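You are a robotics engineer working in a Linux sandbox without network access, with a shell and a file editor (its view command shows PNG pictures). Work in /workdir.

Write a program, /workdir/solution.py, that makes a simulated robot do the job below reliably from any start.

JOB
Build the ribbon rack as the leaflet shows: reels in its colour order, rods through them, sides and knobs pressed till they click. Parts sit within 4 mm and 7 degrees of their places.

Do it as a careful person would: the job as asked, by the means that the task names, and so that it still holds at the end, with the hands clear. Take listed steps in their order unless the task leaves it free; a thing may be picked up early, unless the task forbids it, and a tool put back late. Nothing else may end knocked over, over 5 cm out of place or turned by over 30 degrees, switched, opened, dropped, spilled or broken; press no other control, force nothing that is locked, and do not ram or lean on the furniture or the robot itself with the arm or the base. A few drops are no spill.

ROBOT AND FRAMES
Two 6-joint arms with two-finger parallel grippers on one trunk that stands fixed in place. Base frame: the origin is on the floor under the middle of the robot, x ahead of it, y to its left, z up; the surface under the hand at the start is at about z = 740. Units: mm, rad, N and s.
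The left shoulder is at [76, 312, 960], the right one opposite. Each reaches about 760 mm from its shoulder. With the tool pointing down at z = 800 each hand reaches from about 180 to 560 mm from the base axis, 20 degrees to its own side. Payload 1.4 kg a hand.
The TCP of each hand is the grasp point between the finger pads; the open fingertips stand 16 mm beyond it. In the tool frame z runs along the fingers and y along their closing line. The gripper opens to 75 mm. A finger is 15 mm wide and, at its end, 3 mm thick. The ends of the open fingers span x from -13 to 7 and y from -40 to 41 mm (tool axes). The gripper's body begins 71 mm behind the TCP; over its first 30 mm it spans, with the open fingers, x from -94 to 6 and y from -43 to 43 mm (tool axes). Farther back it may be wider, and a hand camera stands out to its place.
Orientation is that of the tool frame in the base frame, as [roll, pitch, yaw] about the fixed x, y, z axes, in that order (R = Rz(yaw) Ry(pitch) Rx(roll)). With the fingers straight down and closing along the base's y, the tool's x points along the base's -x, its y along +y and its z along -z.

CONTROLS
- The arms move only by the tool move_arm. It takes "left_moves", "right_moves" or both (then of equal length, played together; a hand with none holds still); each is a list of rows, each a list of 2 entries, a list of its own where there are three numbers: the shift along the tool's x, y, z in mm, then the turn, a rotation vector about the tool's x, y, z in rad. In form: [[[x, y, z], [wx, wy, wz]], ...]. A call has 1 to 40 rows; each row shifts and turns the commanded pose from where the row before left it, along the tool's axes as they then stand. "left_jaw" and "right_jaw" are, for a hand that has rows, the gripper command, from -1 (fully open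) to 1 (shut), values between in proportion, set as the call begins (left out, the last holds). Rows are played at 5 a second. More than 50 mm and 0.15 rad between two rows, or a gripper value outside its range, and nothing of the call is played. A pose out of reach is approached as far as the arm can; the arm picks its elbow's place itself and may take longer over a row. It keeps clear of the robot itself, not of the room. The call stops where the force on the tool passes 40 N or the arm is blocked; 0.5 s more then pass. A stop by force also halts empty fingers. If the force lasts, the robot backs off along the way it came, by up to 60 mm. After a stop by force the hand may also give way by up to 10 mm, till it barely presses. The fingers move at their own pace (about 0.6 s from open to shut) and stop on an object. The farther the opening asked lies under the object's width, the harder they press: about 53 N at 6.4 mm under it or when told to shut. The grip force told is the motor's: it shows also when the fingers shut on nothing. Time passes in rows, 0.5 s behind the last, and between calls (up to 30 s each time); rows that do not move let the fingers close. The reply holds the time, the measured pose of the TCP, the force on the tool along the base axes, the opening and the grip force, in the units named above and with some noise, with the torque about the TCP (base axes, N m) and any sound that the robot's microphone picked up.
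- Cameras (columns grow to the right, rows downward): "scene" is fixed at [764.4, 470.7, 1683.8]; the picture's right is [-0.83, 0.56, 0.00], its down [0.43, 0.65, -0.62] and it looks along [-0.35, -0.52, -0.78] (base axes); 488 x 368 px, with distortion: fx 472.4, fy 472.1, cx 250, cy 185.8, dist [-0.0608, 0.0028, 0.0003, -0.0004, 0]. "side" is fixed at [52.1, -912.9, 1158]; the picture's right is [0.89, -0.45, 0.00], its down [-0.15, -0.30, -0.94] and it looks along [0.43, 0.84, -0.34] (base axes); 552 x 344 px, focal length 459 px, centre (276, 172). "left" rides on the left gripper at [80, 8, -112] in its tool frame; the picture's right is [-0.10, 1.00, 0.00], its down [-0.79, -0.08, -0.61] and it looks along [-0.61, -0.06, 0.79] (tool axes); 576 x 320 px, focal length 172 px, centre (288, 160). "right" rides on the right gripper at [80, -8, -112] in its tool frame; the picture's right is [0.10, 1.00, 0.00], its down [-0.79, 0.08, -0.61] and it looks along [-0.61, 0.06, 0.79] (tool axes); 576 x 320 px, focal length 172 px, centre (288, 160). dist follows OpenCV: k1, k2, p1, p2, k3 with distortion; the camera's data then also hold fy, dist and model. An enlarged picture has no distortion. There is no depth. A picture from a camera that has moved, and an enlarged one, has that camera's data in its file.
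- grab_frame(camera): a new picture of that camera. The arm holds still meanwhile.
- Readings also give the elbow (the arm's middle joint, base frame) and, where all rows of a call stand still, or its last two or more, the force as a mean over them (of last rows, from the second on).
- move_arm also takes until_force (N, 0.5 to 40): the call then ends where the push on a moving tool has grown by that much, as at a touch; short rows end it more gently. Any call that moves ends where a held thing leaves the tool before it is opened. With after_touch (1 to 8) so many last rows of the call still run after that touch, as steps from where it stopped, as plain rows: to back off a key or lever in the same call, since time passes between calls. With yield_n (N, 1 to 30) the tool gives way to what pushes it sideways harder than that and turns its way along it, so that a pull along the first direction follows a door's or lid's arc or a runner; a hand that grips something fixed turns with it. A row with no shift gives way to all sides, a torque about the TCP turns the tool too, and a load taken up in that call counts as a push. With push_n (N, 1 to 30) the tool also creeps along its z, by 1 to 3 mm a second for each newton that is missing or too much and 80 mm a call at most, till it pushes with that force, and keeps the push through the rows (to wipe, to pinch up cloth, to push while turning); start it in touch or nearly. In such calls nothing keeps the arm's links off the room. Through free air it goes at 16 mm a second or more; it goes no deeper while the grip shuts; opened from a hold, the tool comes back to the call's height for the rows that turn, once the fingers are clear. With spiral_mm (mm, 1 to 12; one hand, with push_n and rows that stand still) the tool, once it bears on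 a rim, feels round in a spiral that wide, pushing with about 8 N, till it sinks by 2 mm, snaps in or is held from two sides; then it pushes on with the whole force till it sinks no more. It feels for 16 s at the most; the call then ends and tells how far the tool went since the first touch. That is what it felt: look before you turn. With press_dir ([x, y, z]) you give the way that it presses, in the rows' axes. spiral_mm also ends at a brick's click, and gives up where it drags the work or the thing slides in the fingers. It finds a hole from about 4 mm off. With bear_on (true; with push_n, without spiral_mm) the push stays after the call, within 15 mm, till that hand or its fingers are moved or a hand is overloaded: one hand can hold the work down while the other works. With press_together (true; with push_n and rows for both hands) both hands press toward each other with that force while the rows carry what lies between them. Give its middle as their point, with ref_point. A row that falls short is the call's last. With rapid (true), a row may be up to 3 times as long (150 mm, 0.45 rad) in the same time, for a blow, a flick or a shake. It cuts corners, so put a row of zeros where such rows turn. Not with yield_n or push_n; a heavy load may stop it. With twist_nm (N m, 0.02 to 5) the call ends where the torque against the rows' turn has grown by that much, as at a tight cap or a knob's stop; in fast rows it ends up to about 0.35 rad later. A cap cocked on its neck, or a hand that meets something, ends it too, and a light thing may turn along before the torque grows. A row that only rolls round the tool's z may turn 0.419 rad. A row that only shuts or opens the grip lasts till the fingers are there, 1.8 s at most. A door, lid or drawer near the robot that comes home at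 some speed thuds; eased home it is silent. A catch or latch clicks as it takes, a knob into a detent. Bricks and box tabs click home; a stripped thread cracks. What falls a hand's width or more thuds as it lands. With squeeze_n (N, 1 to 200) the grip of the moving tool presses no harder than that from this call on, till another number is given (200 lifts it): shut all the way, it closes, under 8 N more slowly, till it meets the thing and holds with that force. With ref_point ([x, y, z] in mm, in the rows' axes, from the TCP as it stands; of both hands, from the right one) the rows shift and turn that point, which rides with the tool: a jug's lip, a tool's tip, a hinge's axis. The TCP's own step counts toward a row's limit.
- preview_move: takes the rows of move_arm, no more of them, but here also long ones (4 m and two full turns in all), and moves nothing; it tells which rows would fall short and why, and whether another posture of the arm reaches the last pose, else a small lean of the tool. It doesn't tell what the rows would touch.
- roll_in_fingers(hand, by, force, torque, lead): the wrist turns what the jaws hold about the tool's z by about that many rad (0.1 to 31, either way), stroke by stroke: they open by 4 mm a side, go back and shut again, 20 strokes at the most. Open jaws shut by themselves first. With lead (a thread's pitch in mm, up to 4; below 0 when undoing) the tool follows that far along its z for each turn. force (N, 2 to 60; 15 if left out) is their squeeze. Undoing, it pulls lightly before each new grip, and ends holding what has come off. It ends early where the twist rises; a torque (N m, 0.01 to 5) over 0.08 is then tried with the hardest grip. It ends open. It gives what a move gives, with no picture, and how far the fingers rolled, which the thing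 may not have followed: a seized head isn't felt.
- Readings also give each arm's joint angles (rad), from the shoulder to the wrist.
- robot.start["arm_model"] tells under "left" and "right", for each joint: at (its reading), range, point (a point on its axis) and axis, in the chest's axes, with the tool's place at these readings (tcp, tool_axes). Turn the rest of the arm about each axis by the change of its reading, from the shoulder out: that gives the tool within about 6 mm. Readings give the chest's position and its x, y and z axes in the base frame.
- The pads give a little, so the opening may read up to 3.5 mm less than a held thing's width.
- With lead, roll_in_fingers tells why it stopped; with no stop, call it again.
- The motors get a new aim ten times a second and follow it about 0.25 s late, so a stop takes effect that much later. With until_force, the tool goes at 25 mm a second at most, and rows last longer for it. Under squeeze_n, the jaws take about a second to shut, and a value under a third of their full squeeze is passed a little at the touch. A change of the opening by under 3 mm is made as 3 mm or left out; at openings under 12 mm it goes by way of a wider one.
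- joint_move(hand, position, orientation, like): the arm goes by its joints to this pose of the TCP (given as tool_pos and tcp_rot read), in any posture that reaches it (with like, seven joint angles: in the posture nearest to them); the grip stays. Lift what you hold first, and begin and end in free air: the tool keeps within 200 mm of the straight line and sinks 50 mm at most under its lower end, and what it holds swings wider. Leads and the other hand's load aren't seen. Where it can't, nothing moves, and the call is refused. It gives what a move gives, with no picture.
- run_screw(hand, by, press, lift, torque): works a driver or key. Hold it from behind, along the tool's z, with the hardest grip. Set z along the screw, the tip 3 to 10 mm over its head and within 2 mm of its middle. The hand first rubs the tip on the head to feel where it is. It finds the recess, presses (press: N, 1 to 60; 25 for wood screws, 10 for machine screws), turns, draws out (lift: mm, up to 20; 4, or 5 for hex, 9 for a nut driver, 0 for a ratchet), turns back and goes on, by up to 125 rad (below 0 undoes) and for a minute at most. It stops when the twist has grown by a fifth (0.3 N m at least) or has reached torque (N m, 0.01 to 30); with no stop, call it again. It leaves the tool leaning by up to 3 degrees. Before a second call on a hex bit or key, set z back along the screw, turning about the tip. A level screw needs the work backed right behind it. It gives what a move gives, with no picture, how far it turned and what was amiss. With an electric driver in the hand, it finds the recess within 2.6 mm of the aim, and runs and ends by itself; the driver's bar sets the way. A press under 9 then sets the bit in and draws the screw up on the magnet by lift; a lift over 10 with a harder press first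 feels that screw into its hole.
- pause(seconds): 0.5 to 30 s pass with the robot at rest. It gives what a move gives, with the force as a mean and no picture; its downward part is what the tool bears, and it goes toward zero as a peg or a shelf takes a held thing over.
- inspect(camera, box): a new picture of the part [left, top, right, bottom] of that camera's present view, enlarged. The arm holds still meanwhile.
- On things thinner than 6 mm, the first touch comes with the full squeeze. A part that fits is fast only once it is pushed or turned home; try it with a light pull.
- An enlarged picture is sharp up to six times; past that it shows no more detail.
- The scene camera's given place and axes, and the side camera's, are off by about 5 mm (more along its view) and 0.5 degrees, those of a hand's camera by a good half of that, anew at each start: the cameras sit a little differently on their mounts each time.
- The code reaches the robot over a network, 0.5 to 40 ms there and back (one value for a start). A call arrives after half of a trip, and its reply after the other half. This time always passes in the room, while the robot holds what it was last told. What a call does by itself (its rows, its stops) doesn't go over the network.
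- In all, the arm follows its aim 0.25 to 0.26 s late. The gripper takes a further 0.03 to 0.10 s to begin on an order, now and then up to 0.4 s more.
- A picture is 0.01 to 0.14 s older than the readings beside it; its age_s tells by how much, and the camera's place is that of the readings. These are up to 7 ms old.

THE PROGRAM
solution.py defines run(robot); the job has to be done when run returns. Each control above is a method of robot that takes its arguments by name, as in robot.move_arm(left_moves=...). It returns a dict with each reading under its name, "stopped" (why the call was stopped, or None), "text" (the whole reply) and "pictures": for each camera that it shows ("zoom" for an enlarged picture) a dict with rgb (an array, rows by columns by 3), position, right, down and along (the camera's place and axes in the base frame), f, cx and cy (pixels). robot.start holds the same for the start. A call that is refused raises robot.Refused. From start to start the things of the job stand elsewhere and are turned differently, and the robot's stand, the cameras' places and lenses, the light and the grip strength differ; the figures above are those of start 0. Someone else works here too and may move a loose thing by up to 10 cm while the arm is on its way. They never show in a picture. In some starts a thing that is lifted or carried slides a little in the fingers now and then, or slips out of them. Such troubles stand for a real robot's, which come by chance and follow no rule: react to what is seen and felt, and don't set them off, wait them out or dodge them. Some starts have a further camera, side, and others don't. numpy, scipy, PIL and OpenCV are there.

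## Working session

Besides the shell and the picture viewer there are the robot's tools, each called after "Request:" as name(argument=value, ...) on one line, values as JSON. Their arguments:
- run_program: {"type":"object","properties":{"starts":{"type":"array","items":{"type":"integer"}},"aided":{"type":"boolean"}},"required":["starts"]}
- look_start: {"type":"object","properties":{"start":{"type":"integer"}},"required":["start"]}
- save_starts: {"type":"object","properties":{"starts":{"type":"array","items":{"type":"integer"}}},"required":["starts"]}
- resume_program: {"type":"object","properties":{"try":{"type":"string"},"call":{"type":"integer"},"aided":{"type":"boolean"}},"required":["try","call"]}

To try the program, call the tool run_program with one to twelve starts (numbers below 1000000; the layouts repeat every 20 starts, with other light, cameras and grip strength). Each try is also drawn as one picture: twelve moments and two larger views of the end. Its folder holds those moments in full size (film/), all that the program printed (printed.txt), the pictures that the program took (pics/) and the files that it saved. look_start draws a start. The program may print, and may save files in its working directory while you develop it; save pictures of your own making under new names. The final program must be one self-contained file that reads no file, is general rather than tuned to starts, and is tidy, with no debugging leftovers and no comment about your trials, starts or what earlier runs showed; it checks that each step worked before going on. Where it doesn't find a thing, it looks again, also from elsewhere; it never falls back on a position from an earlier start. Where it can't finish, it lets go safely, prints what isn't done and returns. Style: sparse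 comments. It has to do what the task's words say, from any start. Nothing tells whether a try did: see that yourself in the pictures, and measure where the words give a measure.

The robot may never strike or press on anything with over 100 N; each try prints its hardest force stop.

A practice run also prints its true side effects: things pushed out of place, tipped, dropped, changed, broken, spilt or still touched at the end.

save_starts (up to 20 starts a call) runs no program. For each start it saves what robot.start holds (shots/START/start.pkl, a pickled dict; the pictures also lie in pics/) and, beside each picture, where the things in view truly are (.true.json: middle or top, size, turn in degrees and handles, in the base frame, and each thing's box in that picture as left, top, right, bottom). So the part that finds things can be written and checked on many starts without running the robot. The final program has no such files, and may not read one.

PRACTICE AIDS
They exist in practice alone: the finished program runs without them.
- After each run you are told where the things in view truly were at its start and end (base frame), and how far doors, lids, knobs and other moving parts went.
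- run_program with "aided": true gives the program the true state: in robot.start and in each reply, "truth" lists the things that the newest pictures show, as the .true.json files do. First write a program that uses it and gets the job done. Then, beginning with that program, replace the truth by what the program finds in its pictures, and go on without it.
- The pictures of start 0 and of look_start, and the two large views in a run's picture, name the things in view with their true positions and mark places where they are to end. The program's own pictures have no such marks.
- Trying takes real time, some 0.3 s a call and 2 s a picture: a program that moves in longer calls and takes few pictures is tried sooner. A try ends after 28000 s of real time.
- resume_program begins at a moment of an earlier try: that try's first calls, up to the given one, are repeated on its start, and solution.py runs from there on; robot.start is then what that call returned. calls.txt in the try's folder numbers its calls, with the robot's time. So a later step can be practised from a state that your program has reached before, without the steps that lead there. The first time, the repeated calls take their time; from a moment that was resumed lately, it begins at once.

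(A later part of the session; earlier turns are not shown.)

```bash
cd /workdir && cat src/e_chain.py src/f_arm.py src/g_cell.py
```

```text
class Chain:
    """An arm's kinematics, for one posture or a stack of them."""

    def __init__(self, model, chest):
        self.used = [i for i, a in enumerate(model["axis"]) if norm(a) > 0.5]
        self.at, self.range = (np.array(model[k], float)[self.used] for k in ("at", "range"))
        self.axis = unit(np.array(model["axis"], float)[self.used] @ chest[:3, :3].T)
        self.point = apply(chest, np.array(model["point"], float)[self.used])
        self.cross = np.cross(np.eye(3), self.axis[:, None])
        R = Rotation.from_matrix(np.array(model["tool_axes"], float).T).as_matrix()
        self.tool = chest @ pose(model["tcp"], R)

    def forward(self, q):
        """The tool's pose, its Jacobian and the joints' places."""
        a = (q - self.at)[..., None, None]
        turns = np.eye(3) + np.sin(a) * self.cross + (1 - np.cos(a)) * (self.cross @ self.cross)
        R, p = np.eye(3), np.zeros(3)
        axes, points = np.zeros((2,) + q.shape + (3,))
        for i in range(6):
            axes[..., i, :], points[..., i, :] = R @ self.axis[i], R @ self.point[i] + p
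            R = R @ turns[..., i, :, :]
            p = points[..., i, :] - R @ self.point[i]
        T = pose(p, R) @ self.tool
        J = np.concatenate([np.cross(axes, T[..., None, :3, 3] - points), axes], -1)
        return T, J.swapaxes(-1, -2), points

    def bent(self, T):
        """A half-bent posture that faces T."""
        a, b = self.point[3] - self.point[0], T[..., :3, 3] - self.point[0]
        bearing = np.arctan2(a[0] * b[..., 1] - a[1] * b[..., 0], a[0] * b[..., 0] + a[1] * b[..., 1])
        q = np.zeros(bearing.shape + (6,)) + (0, 0.7, 1.5, 0.6, np.pi / 2, 0)
        q[..., 0] = self.at[0] + bearing * self.axis[0, 2]
        return q

    def inverse(self, T, q=None):
        """Joint angles for T, from the posture q on, and whether they reach it."""
        q = self.bent(T) if q is None else np.broadcast_to(q, T.shape[:-2] + (6,))
        scale = np.array([1, 1, 1, 250, 250, 250.0])
        for _ in range(25):
            now, J, _ = self.forward(q)
            e, Jt = gap(now, T) * scale, J.swapaxes(-1, -2) * scale
            miss = np.linalg.norm(e, axis=-1)
            if miss.max() < 0.02:
                break
            damping = (1 + 20 * miss)[..., None, None] * np.eye(6)
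            step = np.linalg.solve(Jt @ Jt.swapaxes(-1, -2) + damping, Jt @ e[..., None])[..., 0]
            q = np.clip(q + step / np.maximum(1, np.abs(step).max(-1, keepdims=True) / 0.6), *self.range.T)
        return q, miss < 0.5

    def weight(self, q):
        """Roughly the torque of the arm's own weight on each joint."""
        T, J, points = self.forward(q)
        hand = T[..., :3, 3] - 130 * T[..., :3, 2] - 44 * T[..., :3, 0]
        torque = np.zeros(q.shape)
        for last, mass, at in ((2, 1.4, points[..., 1:3, :].mean(-2)), (3, 1.0, points[..., 2:4, :].mean(-2)),
                               (4, 0.5, points[..., 3, :]), (6, 1.0, hand)):
            torque[..., :last] -= 0.0098 * mass * np.cross(J[..., 3:, :].swapaxes(-1, -2), at[..., None, :] - points)[..., :last, 2]
        return torque
class Snag(Exception):
    """A step did not work out."""


class Arm:
    """One arm: where its tool truly is, and how to get it to a place in spite of friction, play and sag.

    The true pose differs from the read one by a model (joint zeros, play, flex, a shift, the tool's seat and
    a local rest) that a Kalman filter learns from the hand camera.
    """

    ZERO, PLAY, FLEX, SHIFT, SEAT, REST = (slice(a, b) for a, b in ((0, 6), (6, 12), (12, 18), (18, 21), (21, 27), (27, 33)))
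    DOUBT = np.r_[[0.06] * 6, 0.003, 0.001, 0.001, [0.003] * 3, 0, 0.003, 0.004, [0.015] * 3, [18] * 3,
                  [1.5] * 3, [0.008] * 3, [1.0] * 3, [0.005] * 3]
    STIFFNESS = np.array([80, 80, 80, 10, 10, 10]) * 1e3

    def __init__(self, name, reply, kit):
        self.name, self.kit = name, kit
        self.chain = Chain(reply["arm_model"][name], inv(kit) @ pose(reply["chest position"], np.transpose(reply["chest axes"])))
        self.x, self.P = np.zeros(33), np.diag(self.DOUBT ** 2)
        self.x[self.PLAY] = 0.003, 0.001, 0.001, 0.004, 0.004, 0.004
        self.drag = np.array([[-9, -31, -23, -26, -20, -18], [8, 26, 10, 28, 20, 18]]) / 1000
        self.slack, self.heading, self.run, self.q = np.zeros(6), np.zeros(6), np.zeros(6), self.chain.at
        self.read(reply)
        self.aim, self.slack = self.q.copy(), np.zeros(6)
        self.mount = inv(self.read_pose) @ inv(kit) @ camera_pose(reply["pictures"][name])
        self.fingers = [Body("finger", finger_solids(g), pose()) for g in (-1, 1)]
        self.palm = Body("palm", palm_solids() + camera_solids(self.mount[1, 3]), pose())
        lengths = np.linalg.norm(np.diff(self.chain.point[1:4], axis=0), axis=1)
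        self.links = [Body("link", [cylinder(2, (-35, n + 35), 42, PLASTIC, edges=False)], pose()) for n in (*lengths, 74)]
        self.load, self.grip, self.width = None, None, 0

    def read(self, reply):
        told = {key: np.array(reply[f"{self.name}_{key}"], float) for key in ("tool_pos", "tcp_rot", "joint angles", "wrist_force")}
        self.read_pose = inv(self.kit) @ pose(told["tool_pos"], Rotation.from_euler("xyz", told["tcp_rot"]).as_matrix())
        self.force, self.opening = told["wrist_force"] @ self.kit[:3, :3], float(reply[self.name + "_opening"])
        q = told["joint angles"][self.chain.used]
        T, J, _ = self.chain.forward(q)
        weight = np.r_[[100.0] * 3, [1e6] * 3]
        q = q + np.linalg.solve((J.T * weight) @ J + 5e6 * np.eye(6), (J.T * weight) @ gap(T, self.read_pose))
        self.moved, self.q = q - self.q, q
        self.slack = np.clip(self.slack + self.moved / self.play, -1, 1)
        keep = np.exp(-np.abs(self.moved).sum() / 1.2)
        self.x[self.REST] *= keep
        self.P[self.REST] *= keep
        self.P[:, self.REST] *= keep
        self.P[self.REST, self.REST] += np.diag(self.DOUBT[self.REST] ** 2) * (1.01 - keep ** 2)

    @property
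    def play(self):
        return np.maximum(self.x[self.PLAY], 0.0008)

    @property
    def posture(self):
        return self.q - self.play * self.slack

    @property
    def tool(self):
        return self.forward(self.posture)[0]

    def forward(self, posture):
        T, J, points = self.chain.forward(posture + self.x[self.ZERO] + self.x[self.FLEX] * self.chain.weight(posture))
        T = nudged(T @ nudged(np.eye(4), self.x[self.SEAT]), self.x[self.REST] + np.r_[self.x[self.SHIFT], 0, 0, 0])
        return T, J, points + self.x[self.SHIFT]

    def inverse(self, T, near=None):
        """Postures that truly put the tool at T, and how far they stay from the joints' ends (below 0: out of reach)."""
        T = nudged(T, -self.x[self.REST] - np.r_[self.x[self.SHIFT], 0, 0, 0]) @ inv(nudged(np.eye(4), self.x[self.SEAT]))
        u, reached = self.chain.inverse(T, near)
        q = u - self.x[self.ZERO]
        for _ in range(2):
            q = u - self.x[self.ZERO] - self.x[self.FLEX] * self.chain.weight(q)
        room = np.minimum(q - self.chain.range[:, 0] - (0, 0, 0.4, 0, 0, 0), self.chain.range[:, 1] - q).min(-1)
        return q, np.where(reached, room - 0.06, -1)

    def hand(self, tool=None, opening=None):
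        """The hand's bodies, placed at that pose."""
        self.palm.T = self.tool if tool is None else tool
        for g, finger in zip((-0.5, 0.5), self.fingers):
            finger.T = self.palm.T @ pose(EY * g * (self.opening if opening is None else opening))
        return self.fingers + [self.palm]

    def limb(self, posture=None):
        """The links' bodies, placed at that posture."""
        tool, _, points = self.forward(self.posture if posture is None else posture)
        joints = [*points[1:4], apply(tool, (-45, 0, -166))]
        for link, a, b in zip(self.links, joints, joints[1:]):
            link.T = pose(a, swing(EZ, b - a))
        return self.links

    def slopes(self):
        T, J, _ = self.forward(self.posture)
        return np.hstack([J, -J * self.slack, J * self.chain.weight(self.q), np.eye(6, 3), np.kron(np.eye(2), T[:3, :3]), np.eye(6)])

    def doubt(self):
        """Covariance of the camera's pose."""
        H = lever(self.tool[:3, :3] @ self.mount[:3, 3]) @ self.slopes()
        return H @ self.P @ H.T

    def learn(self, eye, covariance):
        """Take in where the camera was seen to be."""
        A = lever(-eye[:3, :3] @ self.mount[:3, :3].T @ self.mount[:3, 3])
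        noise = A @ covariance @ A.T + np.diag([0.1] * 3 + [0.001] * 3) ** 2
        before = self.x.copy()
        for _ in range(3):
            H = self.slopes()
            gain = self.P @ H.T @ np.linalg.inv(H @ self.P @ H.T + noise)
            self.x = before + gain @ (gap(self.tool, eye @ inv(self.mount)) + H @ (self.x - before))
        self.P = self.P - gain @ H @ self.P
        self.P = (self.P + self.P.T) / 2

    def aims(self, path):
        """Joint commands that lead each joint by its friction and play along a path of postures."""
        out, at, aim, self.run = [], self.posture, self.aim, np.zeros(6)
        for step in path:
            way = np.sign(step - at) * (np.abs(step - at) > 3e-4)
            aim = np.where(way == 0, aim, step + self.play * way + np.where(way > 0, self.drag[1], self.drag[0]))
            self.run = np.where(way == 0, self.run, self.run * (way == self.heading) + np.abs(step - at))
            at, self.heading = np.where(way == 0, at, step), np.where(way == 0, self.heading, way)
            out.append(aim)
        return np.array(out)

    def note_drag(self):
        """Learn how far each joint trails its command, from those that have just made a run."""
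        change = (self.aim - self.q - np.where(self.heading > 0, self.drag[1], self.drag[0])) * (self.run > 0.007)
        self.drag += np.clip(change, -0.02, 0.02) * np.where(self.heading > 0, [[0.15], [0.6]], [[0.6], [0.15]])
        self.slack, self.run = np.where(self.run > 0.007, self.heading, self.slack), np.zeros(6)

    def note_touch(self):
        """A push on the hand bends the arm in ways that the readings miss."""
        self.P[self.REST, self.REST] += np.diag(self.DOUBT[self.REST] ** 2) * 0.5

    def brace(self, force, point):
        """What must be added to the joints' commands for the hand to push with that force at that point."""
        T, J, _ = self.forward(self.posture)
        return np.r_[force, np.cross(point - T[:3, 3], force)] @ J / self.STIFFNESS

    def rows(self, aims):
        T = self.chain.forward(np.vstack([self.aim, aims]))[0]
        steps = inv(T[:-1]) @ T[1:]
        return np.stack([steps[:, :3, 3], rotvec(steps[:, :3, :3])], 1)
MAT_HEIGHT, WIDEST = 750, 75
DOWN = turn(EY, 180)
STEADY = spread((1, 1, 0.02), (0.0003, 0.0003, 0.012))


def ease(n):
    return (1 - np.cos(np.pi * np.arange(1, n + 1) / n)) / 2


class Cell:
    """The robot and what it knows of the kit, all in the kit's frame."""

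    def __init__(self, robot):
        self.robot, self.parts, self.clicks = robot, kit_bodies(), 0
        self.built, self.lost, self.moved, self.suspects = [], [], set(), set()
        self.base = self.parts["base"]
        self.kit, eye = self.find_kit()
        self.scene = Eye(eye)
        self.arms = [Arm(name, robot.start, self.kit) for name in ("left", "right")]
        easel = [(x, y, z) for x, z in ((200, -10), (340, 250), (480, 250), (480, -10)) for y in (-350, 350)]
        self.trunk = Body("trunk", [box((-150, 180), (-450, 450), (790, 885), PLASTIC, edges=False)], inv(self.kit))
        self.keep_out = [self.trunk, Body("leaflet", [hull(easel, WHITE, edges=False)], pose()),
                         Body("column", [box((-150, 60), (-60, 60), (885, 1500), PLASTIC, edges=False)], inv(self.kit))]

    def find_kit(self):
        picture = self.robot.start["pictures"]["scene"]
        for _ in range(3):
            kit, eye, score = find_kit(picture, list(self.parts.values()), MAT_HEIGHT)
            if score > 0.45:
                return kit, eye
            picture = self.robot.grab_frame(camera="scene")["pictures"]["scene"]
        raise Snag("the kit is not in sight")

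    def other(self, arm):
        return self.arms[arm is self.arms[0]]

    def call(self, control, **settings):
        try:
            reply = getattr(self.robot, control)(**settings)
        except self.robot.Refused as refusal:
            raise Snag(f"{control} was refused: {refusal}")
        self.clicks += any(word in line for line in reply["text"].splitlines() if "heard" in line for word in ("snap", "click"))
        for arm in self.arms:
            arm.read(reply)
            if arm.load:
                arm.load.T = arm.tool @ arm.grip
        return reply

    # Seeing

    def picture(self, camera, eye, at=None, zoom=1):
        if zoom == 1:
            return View(self.robot.grab_frame(camera=camera)["pictures"][camera], eye)
        whole = View(self.robot.start["pictures"][camera], eye)
        half = np.rint(whole.size / zoom / 2)
        middle = np.rint(np.clip(whole.project(at)[0], half, whole.size - half))
        box = [int(v) for v in np.r_[middle - half, middle + half]]
        return View(self.robot.inspect(camera=camera, box=box)["pictures"]["zoom"], eye)

    def scenery(self):
        return list(self.parts.values()) + [b for arm in self.arms for b in arm.hand() + arm.limb()[:2]]

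    def view_from(self, arm, at=None, zoom=1):
        """A picture from the hand with the camera's true place, if that can be found from the things that it shows."""
        eye = Eye(arm.tool @ arm.mount)
        view, bodies = self.picture(arm.name, eye, at, zoom), self.scenery()
        riding = arm.hand() + ([arm.load] if arm.load else [])
        anchors = [b for b in self.parts.values() if all(b is not a.load for a in self.arms)]
        doubt = np.sqrt(np.diag(arm.doubt()))
        for wide in (2 * doubt[3:].max() + doubt[:3].max() / 150, 0.15):
            if wide * view.f > 6:
                locate(view, bodies, anchors, min(wide, 0.16), riding)
            sets, _ = fit([view], bodies, anchors, {eye: spread(5, 0.03)}, WIDE, dict.fromkeys(riding, eye))
            if agreement(sets) > 0.4:
                return view
        if arm.load:
            arm.load.T = arm.tool @ arm.grip

    def look(self, arm, loose=(), at=None, zoom=1, both=False):
        """Learn from the hand's camera, or from both, where the hands and the `loose` bodies (body -> information) are.

        Returns how well the pictures bear out each of these bodies.
        """
        loose, views, other = dict(loose), {arm: self.view_from(arm, at, zoom) or self.view_from(arm)}, self.other(arm)
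        if not views[arm]:
            raise Snag(f"the {arm.name} hand does not know its way")
        if both and (view := self.view_from(other, at, np.clip(norm(apply(other.tool, other.mount[:3, 3]) - at) / 100, 1, 6))):
            views[other] = view
        riding = {b: self.base for b in self.built}
        for a, view in views.items():
            riding.update(dict.fromkeys(a.fingers + [a.palm] + ([a.load] if a.load else []), view.eye))
        wanted = [self.parts["mat"], self.base, *(b for b in self.built if b.kind == "side"), *loose]
        bodies = list(self.parts.values()) + [b for a in self.arms for b in a.fingers + [a.palm] + a.links[:2]]
        free = {**{v.eye: spread(3, 0.02) for v in views.values()}, self.base: STEADY, **loose}
        sets, C = fit(list(views.values()), bodies, wanted, free, WIDE, riding)
        for a, view in views.items():
            if a.load:
                a.grip = a.mount @ inv(view.eye.T) @ a.load.T
            a.learn(view.eye.T, C[view.eye])
            if a.load:
                a.load.T = a.tool @ a.grip
        return {body: agreement(sets, [body], 0.6) for body in [self.base, *loose]}

    def seat_camera(self, arm):
        """Find how the camera truly sits on the hand, from the fingers that it sees."""
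        information = spread(4, 0.003)
        backdrop = Body("backdrop", [box((-5e3, 5e3), (-5e3, 5e3), (300, 400), (190, 190, 190), edges=False)], pose())
        for opening in (30, WIDEST):
            self.jaws(arm, opening)
            eye = Eye(arm.mount)
            view = self.picture(arm.name, eye, (0, 0, -10), 2)
            sets, C = fit([view], arm.hand(pose()) + [backdrop], arm.fingers, {eye: information}, ((20, (12, 8)),) + WIDE)
            if agreement(sets) > 0.3:
                arm.mount, information = eye.T, np.linalg.inv(C[eye] + np.diag([0.3] * 3 + [0.002] * 3) ** 2)

    # Moving

    def play(self, aims, free=True, **settings):
        """Play joint commands (arm -> rows of angles), in as many rows and calls as the robot needs."""
        strides = [(np.linalg.norm(arm.rows(a), axis=2) / (46, 0.14)).max(1) for arm, a in aims.items()]
        cuts = np.max(strides, 0).astype(int) + 1
        aims = {arm: np.vstack([np.linspace(p, q, n + 1)[1:] for p, q, n in zip(np.vstack([arm.aim, a]), a, cuts)])
                for arm, a in aims.items()}
        for i in range(0, cuts.sum(), 40):
            reply = self.call("move_arm", **{arm.name + "_moves": arm.rows(a[i:i + 40]).tolist() for arm, a in aims.items()}, **settings)
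            for arm, a in aims.items():
                arm.aim = a[i:i + 40][-1]
            if reply["stopped"] or "out of reach" in reply["text"]:
                for arm in aims:
                    self.relax(arm)
                raise Snag("a move was cut short: " + str(reply["stopped"] or "out of reach"))
        for arm in aims:
            arm.note_drag() if free else arm.note_touch()
        return reply

    def relax(self, arm):
        """Tell the arm to be where it is, which also makes its command known again."""
        T = self.kit @ arm.chain.forward(arm.q)[0]
        arm.aim = arm.q.copy()
        self.call("joint_move", hand=arm.name, position=T[:3, 3].tolist(),
                  orientation=Rotation.from_matrix(T[:3, :3]).as_euler("xyz").tolist(),
                  like=np.insert(arm.q, 2, 0).tolist())

    def jaws(self, arm, opening, squeeze=200, rows=3):
        self.play({arm: np.array([arm.aim] * rows)}, False, squeeze_n=squeeze,
                  **{arm.name + "_jaw": float(np.clip(1 - 2 * opening / WIDEST, -1, 1))})

    def line(self, arm, stops, pace):
        """Postures that lead the tool straight from stop to stop, at `pace` mm a row."""
        poses = []
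        for a, b in zip([arm.tool, *stops], stops):
            d = gap(a, b)
            poses.append(nudged(a, ease(int(max(norm(d[:3]), 120 * norm(d[3:])) * 1.4 / pace) + 2)[:, None] * d))
        path, room = arm.inverse(np.concatenate(poses), arm.posture)
        if room.min() < -0.3:
            raise Snag(f"the {arm.name} hand cannot get there")
        return path

    def glide(self, arm, *stops, pace=12, free=True):
        self.play({arm: arm.aims(self.line(arm, stops, pace))}, free)

    def run_up(self, arm, goal, back, free=True):
        """Back off and come in again: joints with friction make no small steps, but they end a run well."""
        (end, start), room = arm.inverse(np.array([goal, nudged(goal, back)]), arm.posture)
        if room.min() < -0.3:
            raise Snag(f"the {arm.name} hand cannot get there")
        lead, miss = start - end, end - arm.posture
        idle = np.abs(lead) < 0.008
        right = idle & (np.abs(miss) < (0.0008, 0.001, 0.001, 0.002, 0.002, 0.004))
        way = np.where(arm.heading == 0, np.sign(miss), arm.heading)
        share = np.array([1, 1, 0.8, 0.6, 0.4, 0.2, 0])[:, None]
        path = end + np.where(idle, -0.012 * way * np.maximum(share - 0.3, 0) / 0.7, lead * share)
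        self.play({arm: arm.aims(np.where(right, arm.posture, path))}, free)

    def settle(self, arm, goal, back, tolerance, point=(0, 0, 0), tries=6):
        """Bring a point of the tool to its place within the tolerance, which is tighter across `back` than along it."""
        for _ in range(tries):
            miss = apply(goal, point) - apply(arm.tool, point)
            along = miss @ unit(back)
            if max(norm(miss - along * unit(back)), abs(along) / 2.5, 50 * norm(gap(arm.tool, goal)[3:])) < tolerance:
                return True
            self.run_up(arm, goal, back)
        return False

    def press(self, pushes, forces=(9, 15, 21, 26, 30)):
        """Push ever harder (arm -> direction and point) till there is a click, then ease off."""
        free = {arm: arm.aim for arm in pushes}
        newton = {arm: arm.brace(*push) for arm, push in pushes.items()}
        try:
            for force in forces:
                self.play({arm: np.linspace(arm.aim, free[arm] + force * newton[arm], 4)[1:] for arm in pushes}, False)
                if self.clicks:
                    break
        except Snag:
            pass
        for _ in range(2):
            self.play({arm: np.linspace(arm.aim, arm.q, 3)[1:] for arm in pushes}, False)
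        return self.clicks > 0

    def fixtures(self, but):
        return [b for b in self.parts.values() if b is not but and b not in self.lost] + self.keep_out

    def obstacles(self, arm):
        return self.fixtures(arm.load) + self.other(arm).hand() + self.other(arm).limb()

    def room_at(self, arm, posture, obstacles, opening=None, limit=20):
        """The gap between the arm with its load and all else."""
        tool = arm.forward(posture)[0]
        moving = arm.hand(tool, opening) + arm.limb(posture)[1:]
        if arm.load:
            arm.load.T = tool @ arm.grip
            moving.append(arm.load)
        least = clearance(moving, obstacles, limit)
        if arm.load:
            arm.load.T = arm.tool @ arm.grip
        return least

    def raised(self, arm, posture, height):
        tool = arm.forward(posture)[0]
        if tool[2, 3] >= height:
            return posture
        inward = unit((arm.chain.point[0] - tool[:3, 3]) * (1, 1, 0))
        up = nudged(tool, (height - tool[2, 3]) * EZ + np.outer((0, 20, 40, 80, -20, -50), inward))
        postures, room = arm.inverse(up, posture)
        return postures[(room > 0).argmax()]

    def travel(self, arm, end):
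        """Go to a posture by the lowest way that keeps clear of everything."""
        obstacles = self.obstacles(arm)
        margin = 9 + 1.5 * np.sqrt(np.diag(arm.doubt())[:3].max())
        ends = [self.room_at(arm, p, obstacles, limit=margin) for p in (arm.posture, end)]
        best = None
        for height in (0, 100, 125, 150, 180, 220, 270):
            stops = [arm.posture, self.raised(arm, arm.posture, height), self.raised(arm, end, height), end]
            path = []
            for a, b in zip(stops, stops[1:]):
                reach = np.abs((b - a) * (500, 500, 400, 300, 300, 250)).max()
                path += list(a + ease(int(reach / 25) + 2)[:, None] * (b - a)) if reach > 1 else []
            if not path:
                return
            points = arm.forward(np.array([arm.posture] + path))[0][:, :3, 3]
            needs = np.minimum(margin, np.min([e - 1.5 + 0.1 * np.linalg.norm(points[1:] - p, axis=1)
                                               for e, p in zip(ends, points[[0, -1]])], 0))
            lack = max(need - self.room_at(arm, p, obstacles, limit=margin) for p, need in zip(path, needs))
            if best is None or lack < best[0] - 1:
                best = lack, path
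            if lack <= 0:
                break
        if best[0] > margin - 3:
            raise Snag(f"the {arm.name} arm has no clear way")
        self.play({arm: arm.aims(best[1])})

    def park(self, arm):
        """Take the arm out of the way, with its camera on the rack."""
        out = 1 if arm.name == "left" else -1
        spot = apply(inv(self.kit), (270, out * 420, 990))
        pitch, roll, yaw = lattice(range(10, 41, 10), range(0, 41, 10), range(0, 61, 15)).T
        tools = pose(spot, self.kit[:3, :3].T) @ turn(EY, -pitch) @ turn(EX, -out * roll) @ turn(EZ, -out * yaw) @ DOWN
        sight = unit((inv(tools @ arm.mount) @ np.r_[self.base.at + 60 * EZ, 1])[:, :3])
        postures, room = arm.inverse(tools)
        aside = np.maximum(np.abs(sight[:, 0]) - 0.5, 0) + np.maximum(sight[:, 1] + 0.15, 0)
        posture = postures[np.argmin(1000 * (aside + np.maximum(0.1 - room, 0)) + np.hypot(pitch, roll) + yaw / 3)]
        if np.abs(posture - arm.posture).max() > 0.3:
            self.travel(arm, posture)
```

```bash
cd /workdir && cat src/h_plan.py src/i_a_find.py src/i_b_handle.py
```

```text
def grasps(width, spots, yaws, axis, tilts, pad):
    """Widths and tool poses in a part's frame: over each spot, turned and tilted, with that spot at `pad` in the tool's axes."""
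    return [(width, pose(s) @ turn(axis, t) @ turn(EZ, yaw) @ DOWN @ pose(-np.array(pad))) for s in spots for yaw in yaws for t in tilts]


class Kind:
    """How parts of one kind are taken.

    `turns` are the rotations under which such a part stays the same; `rough` grasps only serve to move it.
    """

    def __init__(self, squeeze, care, turns, fine, rough):
        self.squeeze, self.care, self.turns, self.fine, self.round = squeeze, care, np.array(turns), len(fine), len(turns) > 4
        self.widths, self.holds = (np.array(a) for a in zip(*fine, *rough))


SPINS, HALVES, MIDDLE = turn(EY, np.arange(0, 360, 10)), turn(EZ, [0, 180]), [(0, 0, 0)]
KINDS = dict(
    reel=Kind(20, 2, [s @ h for s in SPINS for h in HALVES], grasps(54, MIDDLE, [90], EX, range(-49, 50, 7), (-2, 0, 2)),
              grasps(54, MIDDLE, [90], EX, (-56, -41, 41, 56), (0, 0, 12))
              + grasps(21.4, [(0, 0, 12)], [0], EX, [0], (-2, 0, 2))),
    side=Kind(200, 1.5, HALVES, grasps(11.7, [(0, 0, 54)], [0], EY, range(-40, 41, 8), (-2, 0, 0)),
              grasps(8, [(0, 0, 81.2)], [90], EX, (-45, -54), (3.5, 0, 13.2))),
    rail=Kind(200, 1.2, [h @ f for h in HALVES for f in turn(EY, [0, 180])],
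              grasps(21.5, MIDDLE, [90], EX, range(-36, 37, 12), (-2, 0, 7)) + grasps(21.5, MIDDLE, [90], EX, range(-36, 37, 12), (-1, 0, 12)),
              [(w, turn(EY, roll) @ g) for roll in (-28, -14, 0, 14, 28)
               for w, g in grasps(21.5, np.outer((-45, 0, 45), EY), [90], EX, (-24, 0, 24), (0, 0, 13))]),
    rod=Kind(200, 0.8, SPINS, grasps(21.8, [(0, 8.6, 0)], [-90], EX, [-45], (0, 0, 14)),
             grasps(21.8, [(0, 8, 0)], [-90, 90], EX, [-25, 0, 25], (0, 0, 12))),
    knob=Kind(200, 0.8, SPINS, grasps(21.8, MIDDLE, [90], EX, [45], (0, 0, 14)),
              grasps(21.8, MIDDLE, [-90, 90], EX, [-54, -36, -15, 15, 36, 54], (0, 0, 14))))
Carry = namedtuple("Carry", "cost arm width tool rest", defaults=(np.inf, None, None, None, None))
SPARE = 12


def upright(part, T):
    """The same pose of a round part, spun so that its own z points up."""
    if not KINDS[part.kind].round:
        return T
    return T @ turn(EY, np.degrees(np.arctan2(T[2, 0], T[2, 2])))


def lifted(T):
    return nudged(T, np.outer((0, 25, 60), EZ))


def let_down(part, T):
    """The way down to a rest. A flat rail that is held askew is let go as a finger meets the mat."""
    return lifted(nudged(T, 10 * (part.kind == "rail") * EZ))


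class Holds:
    """The ways in which one arm can hold a part at the first of the poses `stops` and take it through the others."""

    def __init__(self, arm, part, stops, obstacles, spare=SPARE, fine=False):
        kind, held = KINDS[part.kind], arm.load is part
        self.arm, self.obstacles, self.spare, self.way = arm, obstacles, spare, np.array(stops) @ inv(stops[0])
        self.widths, holds = ([arm.width], inv(arm.grip)[None]) if held else (kind.widths, kind.holds)
        self.leeway = 1.5 * held
        self.tools = upright(part, stops[0]) @ kind.turns @ holds[:, None]
        tilt = np.arccos(np.clip(-self.tools[..., 2, 2], -1, 1))
        level = np.abs(self.tools[..., 2, 1])
        self.cost = np.where(tilt < 1.05 + 0.15 * held, (tilt / 0.6) ** 2 + (level / 0.4) ** 2, np.inf)
        self.cost[kind.fine:] += np.inf if fine else 1
        self.postures = np.zeros(self.cost.shape + (len(stops), 6))
        for i, offset in enumerate(self.way):
            live = np.isfinite(self.cost)
            if live.any():
                q, room = arm.inverse(offset @ self.tools[live], self.postures[live, i - 1] if i else None)
                strain = (np.maximum(1.15 - q[:, 2], 0) / 0.3) ** 2 + (np.maximum(0.2 - room, 0) / 0.15) ** 2
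                self.cost[live] += np.where(room > -0.08 * held, strain / len(stops), np.inf)
                self.postures[live, i] = q
        self.checked = {}

    def room(self, hold, k):
        arm, width = self.arm, self.widths[hold]
        least = clearance(arm.hand(self.tools[hold, k], width)[:2], self.obstacles, 7.5) + 0.5
        for offset, posture in zip(self.way, self.postures[hold, k]):
            if least > 0:
                *fingers, palm = arm.hand(offset @ self.tools[hold, k], min(width + self.spare, WIDEST))
                least = clearance(fingers, self.obstacles, least)
                least = clearance([palm] + arm.limb(posture)[1:], self.obstacles, least + 7) - 7
        return least + self.leeway

    def best(self, hold):
        """Cost and tool pose of the best clear way to use this grasp."""
        if hold not in self.checked:
            found = np.inf, None
            for k in np.argsort(self.cost[hold]):
                if self.cost[hold, k] >= found[0]:
                    break
                room = self.room(hold, k)
                if room > 1.5:
                    found = min(found, (self.cost[hold, k] + 4 / room, self.tools[hold, k]), key=lambda f: f[0])
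            self.checked[hold] = found
        return self.checked[hold]


def best_carry(sources, goals):
    """Of the arms' holds at two places, the cheapest pair with one arm and one grasp."""
    bounds = [(a.cost[j].min() + b.cost[j].min(), j, a, b) for a in sources for b in goals if a.arm is b.arm for j in range(len(a.cost))]
    best = Carry()
    for bound, j, a, b in sorted(bounds, key=lambda x: x[0]):
        if bound >= best.cost:
            break
        if np.isfinite(b.best(j)[0]) and a.best(j)[0] + b.best(j)[0] < best.cost:
            best = Carry(a.best(j)[0] + b.best(j)[0], a.arm, a.widths[j], a.best(j)[1])
    return best


def rests(cell, part, coming=()):
    """Free places where a part may wait to be taken anew, the handiest first."""
    mat = cell.parts["mat"]
    others, blocks = [b for b in cell.parts.values() if b not in (part, mat)] + list(coming), Body("blocks", mat.solids[2:], mat.T)
    if part.kind == "reel":
        poses = pose([(x, y, 27) for x, y in CRADLES.values()])
    else:
        lying = dict(rod=pose((0, 50, 10.7)) @ turn(EX, 2.3), knob=pose(10.9 * EZ), rail=pose(5.8 * EZ), side=pose(12.3 * EZ))[part.kind]
        spots = lattice((-90, -45, 0, 35, 70, 115, 150), np.arange(-345, 346, 38.3), [0])
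        poses = (pose(spots)[:, None] @ turn(EZ, np.arange(0, 360 if KINDS[part.kind].round else 180, 45)) @ lying).reshape(-1, 4, 4)
    remote = np.linalg.norm((apply(cell.kit, (poses @ np.r_[part.middle, 1])[:, :3])[:, :2] - (400, 0)) * (1, 0.7), axis=1)
    for T in poses[np.argsort(remote)]:
        trial = copy.copy(part)
        trial.T = T
        if (ground(apply(T, part.skin) * (1.03, 1, 1)) == 0).all() and clearance([trial], others, 16) >= 16:
            if part.kind == "reel" or clearance([trial], [blocks], 5) >= 5:
                yield T


def plan_carry(cell, part, stops, arms, coming=()):
    """The next carry: straight to the poses `stops`, or first to a rest. The bodies `coming` will be there by then."""
    now = cell.fixtures(part)
    later = now + list(coming)
    goals = [Holds(arm, part, stops, later, 8, True) for arm in arms]
    sources = [Holds(arm, part, cell.way_out(part), now) for arm in cell.arms]
    finishers = [goal.arm for goal in goals if np.isfinite(goal.cost.min())]
    options = [best_carry([Holds(arm, part, cell.way_out(part), later) for arm in arms] if coming else sources, goals)]

    def add_rests(onward):
        for T in itertools.islice(rests(cell, part, coming), 250):
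            second = onward([Holds(arm, part, lifted(T), later) for arm in finishers]).cost
            if second + 3 < options[0].cost:
                first = best_carry(sources, [Holds(arm, part, let_down(part, T), now) for arm in cell.arms])
                if first.arm:
                    options.append(first._replace(cost=max(first.cost, second) + 0.2 * min(first.cost, second) + 3, rest=T))
            if len(options) > 7:
                break

    if options[0].cost > min(goal.cost.min() for goal in goals) + 8:
        add_rests(lambda there: best_carry(there, goals))
    if not options[-1].arm:
        add_rests(lambda there: best_carry(there, there))
    if not options[-1].arm:
        raise Snag(f"there is no way to take the {part.name}")
    return min(options, key=lambda o: o.cost)
class Finder(Cell):
    """Noticing what is not where it should be, and finding it."""

    def in_rack(self, part, point=(0, 0, 0)):
        return apply(inv(self.base.T) @ part.T, point)

    def way_out(self, part):
        """The poses through which a part comes free: along its axle if it sits on one, else upwards."""
        x, y, z = self.in_rack(part)
        if part.kind in ("rod", "knob") and max(abs(abs(x) - ROW), abs(z - AXLE), abs(y - 60) - 165) < 8 and abs(part.T[1, 1]) > 0.95:
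            out = self.base.T[:3, 1] * (max(230 - y, 5) if part.kind == "rod" else -25)
            return nudged(part.T, [0 * out, out / 2, out, out + 25 * EZ])
        return lifted(part.T)

    def overlook(self, arm, y, height, yaw=0):
        shoulder, spot = arm.chain.point[0], np.array([0, y, height])
        bearing = np.degrees(np.arctan2(*(spot - shoulder)[1::-1]))
        tools = pose(spot) @ turn(EZ, bearing) @ turn(EY, np.array([-15, -30, -45])) @ turn(EZ, yaw) @ DOWN
        postures, room = arm.inverse(tools)
        self.travel(arm, postures[(room > 0).argmax()])

    def wake(self, arm):
        """Show the arm the kit from well above, so that it learns its own errors."""
        y = arm.chain.point[0, 1]
        self.overlook(arm, np.clip(y, -330, 330), 200)
        self.seat_camera(arm)
        self.look(arm)
        self.overlook(arm, y / 2, 150, 50 * np.sign(y))
        self.look(arm)
        self.park(arm)

    def overview(self):
        views = {"scene": self.picture("scene", self.scene), **{arm.name: self.view_from(arm) for arm in self.arms}}
        return {camera: view for camera, view in views.items() if view}

    def close_ups(self, views, at, reach):
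        shots = []
        for camera, view in views.items():
            uv, z = view.project(at)
            if z > 40 and view.inside(uv):
                shots.append(self.picture(camera, view.eye, at, np.clip(view.size[1] * z / view.f / (2.6 * reach + 50), 1, 6)))
        return shots

    def guesses(self, views, part):
        """Places to look at closely, each with a function from the close-ups to likely poses of the part."""
        T, others = part.T, [b for b in self.scenery() if b is not part] + [self.trunk]
        yield part.centre, lambda shots: [T]
        if part is self.base:
            steps = np.arange(-120, 121, 3)
            moves = (pose(lattice(steps, steps, [0]))[:, None] @ turns_about(part.at, np.outer(np.arange(-0.5, 0.51, 0.05), EZ))).reshape(-1, 4, 4)
            scores = sum(scan(Edges(v, self.scenery(), [part, *self.built]), moves, most=150) for v in views.values())
            for i in peaks(scores, moves[:, :3, 3], 12, 3):
                yield apply(moves[i] @ T, part.middle), lambda shots: [moves[i] @ T]
        else:
            for spot in likely_spots(views.values(), others, part, 6):
                yield spot, lambda shots: likely_poses(shots, others, part, spot, 5)

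    def find(self, part, places):
        """Look for the part, with the hands at each of these places in turn; tell whether it was found."""
        riders, start, best = self.built if part is self.base else [], part.T, (0, part.T)
        information = spread((8, 8, 0.02), (0.0003, 0.0003, 0.1)) if part is self.base else spread(4, 0.1)
        for y in places:
            for arm, side in zip(self.arms, (1, -1)):
                self.park(arm) if y is None else self.overlook(arm, side * y, 210)
            views = self.overview()
            for i, (spot, poses) in enumerate(self.guesses(views, part)):
                shots = self.close_ups(views, spot, part.reach * (1.4 if i else 1))
                score = refit(shots, self.scenery(), part, poses(shots), information, riders) if shots else 0
                best = max(best, (score, part.T), key=lambda b: b[0])
                move([part, *riders], start @ inv(part.T))
                if score > 0.58:
                    break
            if best[0] > 0.42:
                move([part, *riders], best[1] @ inv(part.T))
                self.moved.add(part)
                return True
        return False

    def find_in_hand(self, arm):
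        """Find the load anew, where it has slid or turned between the pads."""
        part, view = arm.load, self.view_from(arm)
        if view:
            tool, steps, found = view.eye.T @ inv(arm.mount), np.arange(-18, 19, 1.5), []
            bodies = [self.parts["mat"], part] + arm.hand(tool)
            shifts = tool @ pose(lattice(steps, [0], steps))[:, None] @ pose(8 * EZ) @ turn(EY, np.arange(-8, 9, 2)) @ pose(-8 * EZ) @ inv(tool)
            for angle in range(-90, 91, 18):
                part.T = tool @ pose(8 * EZ) @ turn(EY, angle) @ pose(-8 * EZ) @ arm.grip
                scores = scan(Edges(view, bodies, [part]), shifts.reshape(-1, 4, 4), most=120)
                found.append((scores.max() - abs(angle) / 1000, shifts.reshape(-1, 4, 4)[scores.argmax()] @ part.T))
            axes = np.kron(np.eye(2), tool[:3, :3])
            starts = [tool @ arm.grip] + [T for _, T in sorted(found, key=lambda f: -f[0])[:3]]
            if refit([view], bodies, part, starts, axes @ spread((3, 0.3, 3), (0.015, 0.1, 0.015)) @ axes.T) > 0.4:
                arm.grip = inv(tool) @ part.T
        part.T = arm.tool @ arm.grip
STORED, LOOSE = spread((4, 4, 0.2), (0.01, 0.005, 0.1)), spread((4, 4, 1), (0.04, 0.04, 0.1))


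def unspun(part, before, after):
    """The pose `after`, less any spin since `before` that a round part cannot show."""
    return pose(after[:3, 3], swing(before[:3, 1], after[:3, 1]) @ before[:3, :3]) if KINDS[part.kind].round else after


def seated(part, grip):
    """The part's pose in the hand once the pads have squared and centred it."""
    across = grip[1, :3]
    square = (1, 0, 1) if KINDS[part.kind].round and abs(across[1]) < 0.7 else np.abs(across) == np.abs(across).max()
    T = nudged(grip, np.r_[0, -grip[1, 3], 0, 0, 0, 0])
    return pose(12 * EZ, swing(grip[:3, :3] @ (across * square), EY)) @ pose(-12 * EZ) @ T if part.kind != "side" else T


class Handler(Finder):
    """Taking, holding and letting go of parts."""

    def hover(self, arm, tool, way=EZ, least=40):
        """Travel to the first roomy pose on the way back from `tool`."""
        obstacles, options = self.obstacles(arm), []
        for back in range(least, 125, 12):
            posture, room = arm.inverse(nudged(tool, back * way))
            if room > -0.1:
                options.append((self.room_at(arm, posture, obstacles, limit=12), -back, posture))
                if options[-1][0] >= 12:
                    break
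        if not options:
            raise Snag(f"the {arm.name} hand cannot get there")
        self.travel(arm, max(options, key=lambda o: o[:2])[2])

    def look_at(self, arm, part, zoom=1):
        before = part.T
        seen = self.look(arm, {part: LOOSE if part in self.moved else STORED}, part.centre, zoom)[part]
        if seen < (0.2 if part in self.moved else 0.33):
            part.T = before
            self.suspects.add(part)
            raise Snag(f"the {part.name} is not where it was")
        part.T = unspun(part, before, part.T)

    def pick(self, part, carry):
        arm, grip = carry.arm, inv(carry.tool) @ part.T

        def above(height):
            return nudged(part.T @ inv(grip), height * EZ)

        self.park(self.other(arm))
        arm.width = carry.width
        self.jaws(arm, arm.width + SPARE)
        self.hover(arm, carry.tool)
        self.look_at(arm, part)
        near = next((h for h in range(18, 60, 4) if clearance(arm.hand(above(h), 0)[:2], [part], 3) >= 3), 60)
        self.glide(arm, above(near))
        self.look_at(arm, part, 2)
        self.settle(arm, above(near), 10 * EZ, 2.5)
        self.glide(arm, above(1), pace=8)
        self.settle(arm, above(0), 10 * EZ, KINDS[part.kind].care, tries=3)
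        self.grasp(arm, part.kind)
        arm.load, arm.grip = part, seated(part, inv(arm.tool) @ part.T)
        part.T = arm.tool @ arm.grip
        self.moved.add(part)
        self.look_held(arm, part.centre)
        self.draw_out(arm)

    def grasp(self, arm, kind):
        self.jaws(arm, 0, KINDS[kind].squeeze, 6)
        if abs(arm.opening - arm.width) > 4:
            raise Snag(f"the grip on the {kind} missed")

    def draw_out(self, arm):
        self.glide(arm, *self.way_out(arm.load)[1:] @ inv(arm.grip), free=False)

    def look_held(self, arm, at, zoom=2, both=False, turns=(0.015, 0.05, 0.015)):
        part, before = arm.load, arm.grip
        if arm.opening < arm.width - 4:
            raise Snag(f"the {part.name} has slipped out")
        axes = np.kron(np.eye(2), arm.tool[:3, :3])
        information = axes @ spread((1, 0.3, 1), turns) @ axes.T
        seen = self.look(arm, {part: information}, at, zoom, both)
        if seen[part] < 0.27:
            arm.grip = before
            self.find_in_hand(arm)
            seen = self.look(arm, {part: information}, at, zoom, both)
        arm.grip = unspun(part, before, arm.grip)
        part.T = arm.tool @ arm.grip
        return seen

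    def holding(self, arm, tool, T):
        """The pose nearest to `tool` in which the hand has its load at T."""
        kind, now = KINDS[arm.load.kind], (tool @ arm.grip)[:3, :3]
        if kind.round:
            way = np.sign(now[:, 1] @ T[:3, 1]) if arm.load.kind == "reel" else 1
            return pose(T[:3, 3], swing(now[:, 1], way * T[:3, 1]) @ now) @ inv(arm.grip)
        return max(T @ kind.turns, key=lambda S: np.trace(S[:3, :3].T @ now)) @ inv(arm.grip)

    def aim(self, arm, stops, spare):
        """If the present grip serves for these poses of the load: a function from such a pose to the tool's."""
        tool = Holds(arm, arm.load, stops, self.fixtures(arm.load), spare).best(0)[1]
        return None if tool is None else lambda T: self.holding(arm, tool, T)

    def release(self, arm, back=55 * EZ):
        arm.load = None
        self.jaws(arm, arm.width + 10)
        self.glide(arm, nudged(arm.tool, back))

    def put_down(self, arm, rest=None, coming=()):
        """Set the load down at that rest, or at the first that the grip serves for."""
        part = arm.load
        for T in itertools.chain([] if rest is None else [rest], rests(self, part, coming)):
            goal = self.aim(arm, let_down(part, T), 10)
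            if goal:
                break
        else:
            raise Snag(f"there is no place for the {part.name}")
        self.hover(arm, goal(T), least=30)
        self.look_held(arm, part.centre, 1)
        self.glide(arm, goal(nudged(T, 11 * EZ)), pace=8)
        self.look_held(arm, part.centre, 1)
        self.settle(arm, goal(nudged(T, 11 * EZ)), 10 * EZ, 1.5, arm.grip[:3, 3], 3)
        self.glide(arm, goal(nudged(T, -2 * EZ)), pace=4, free=False)
        self.look_held(arm, part.centre, 1)
        part.T = pose(np.r_[part.at[:2], T[2, 3]], (goal(T) @ arm.grip)[:3, :3])
        self.release(arm)
        self.look_at(arm, part)
```

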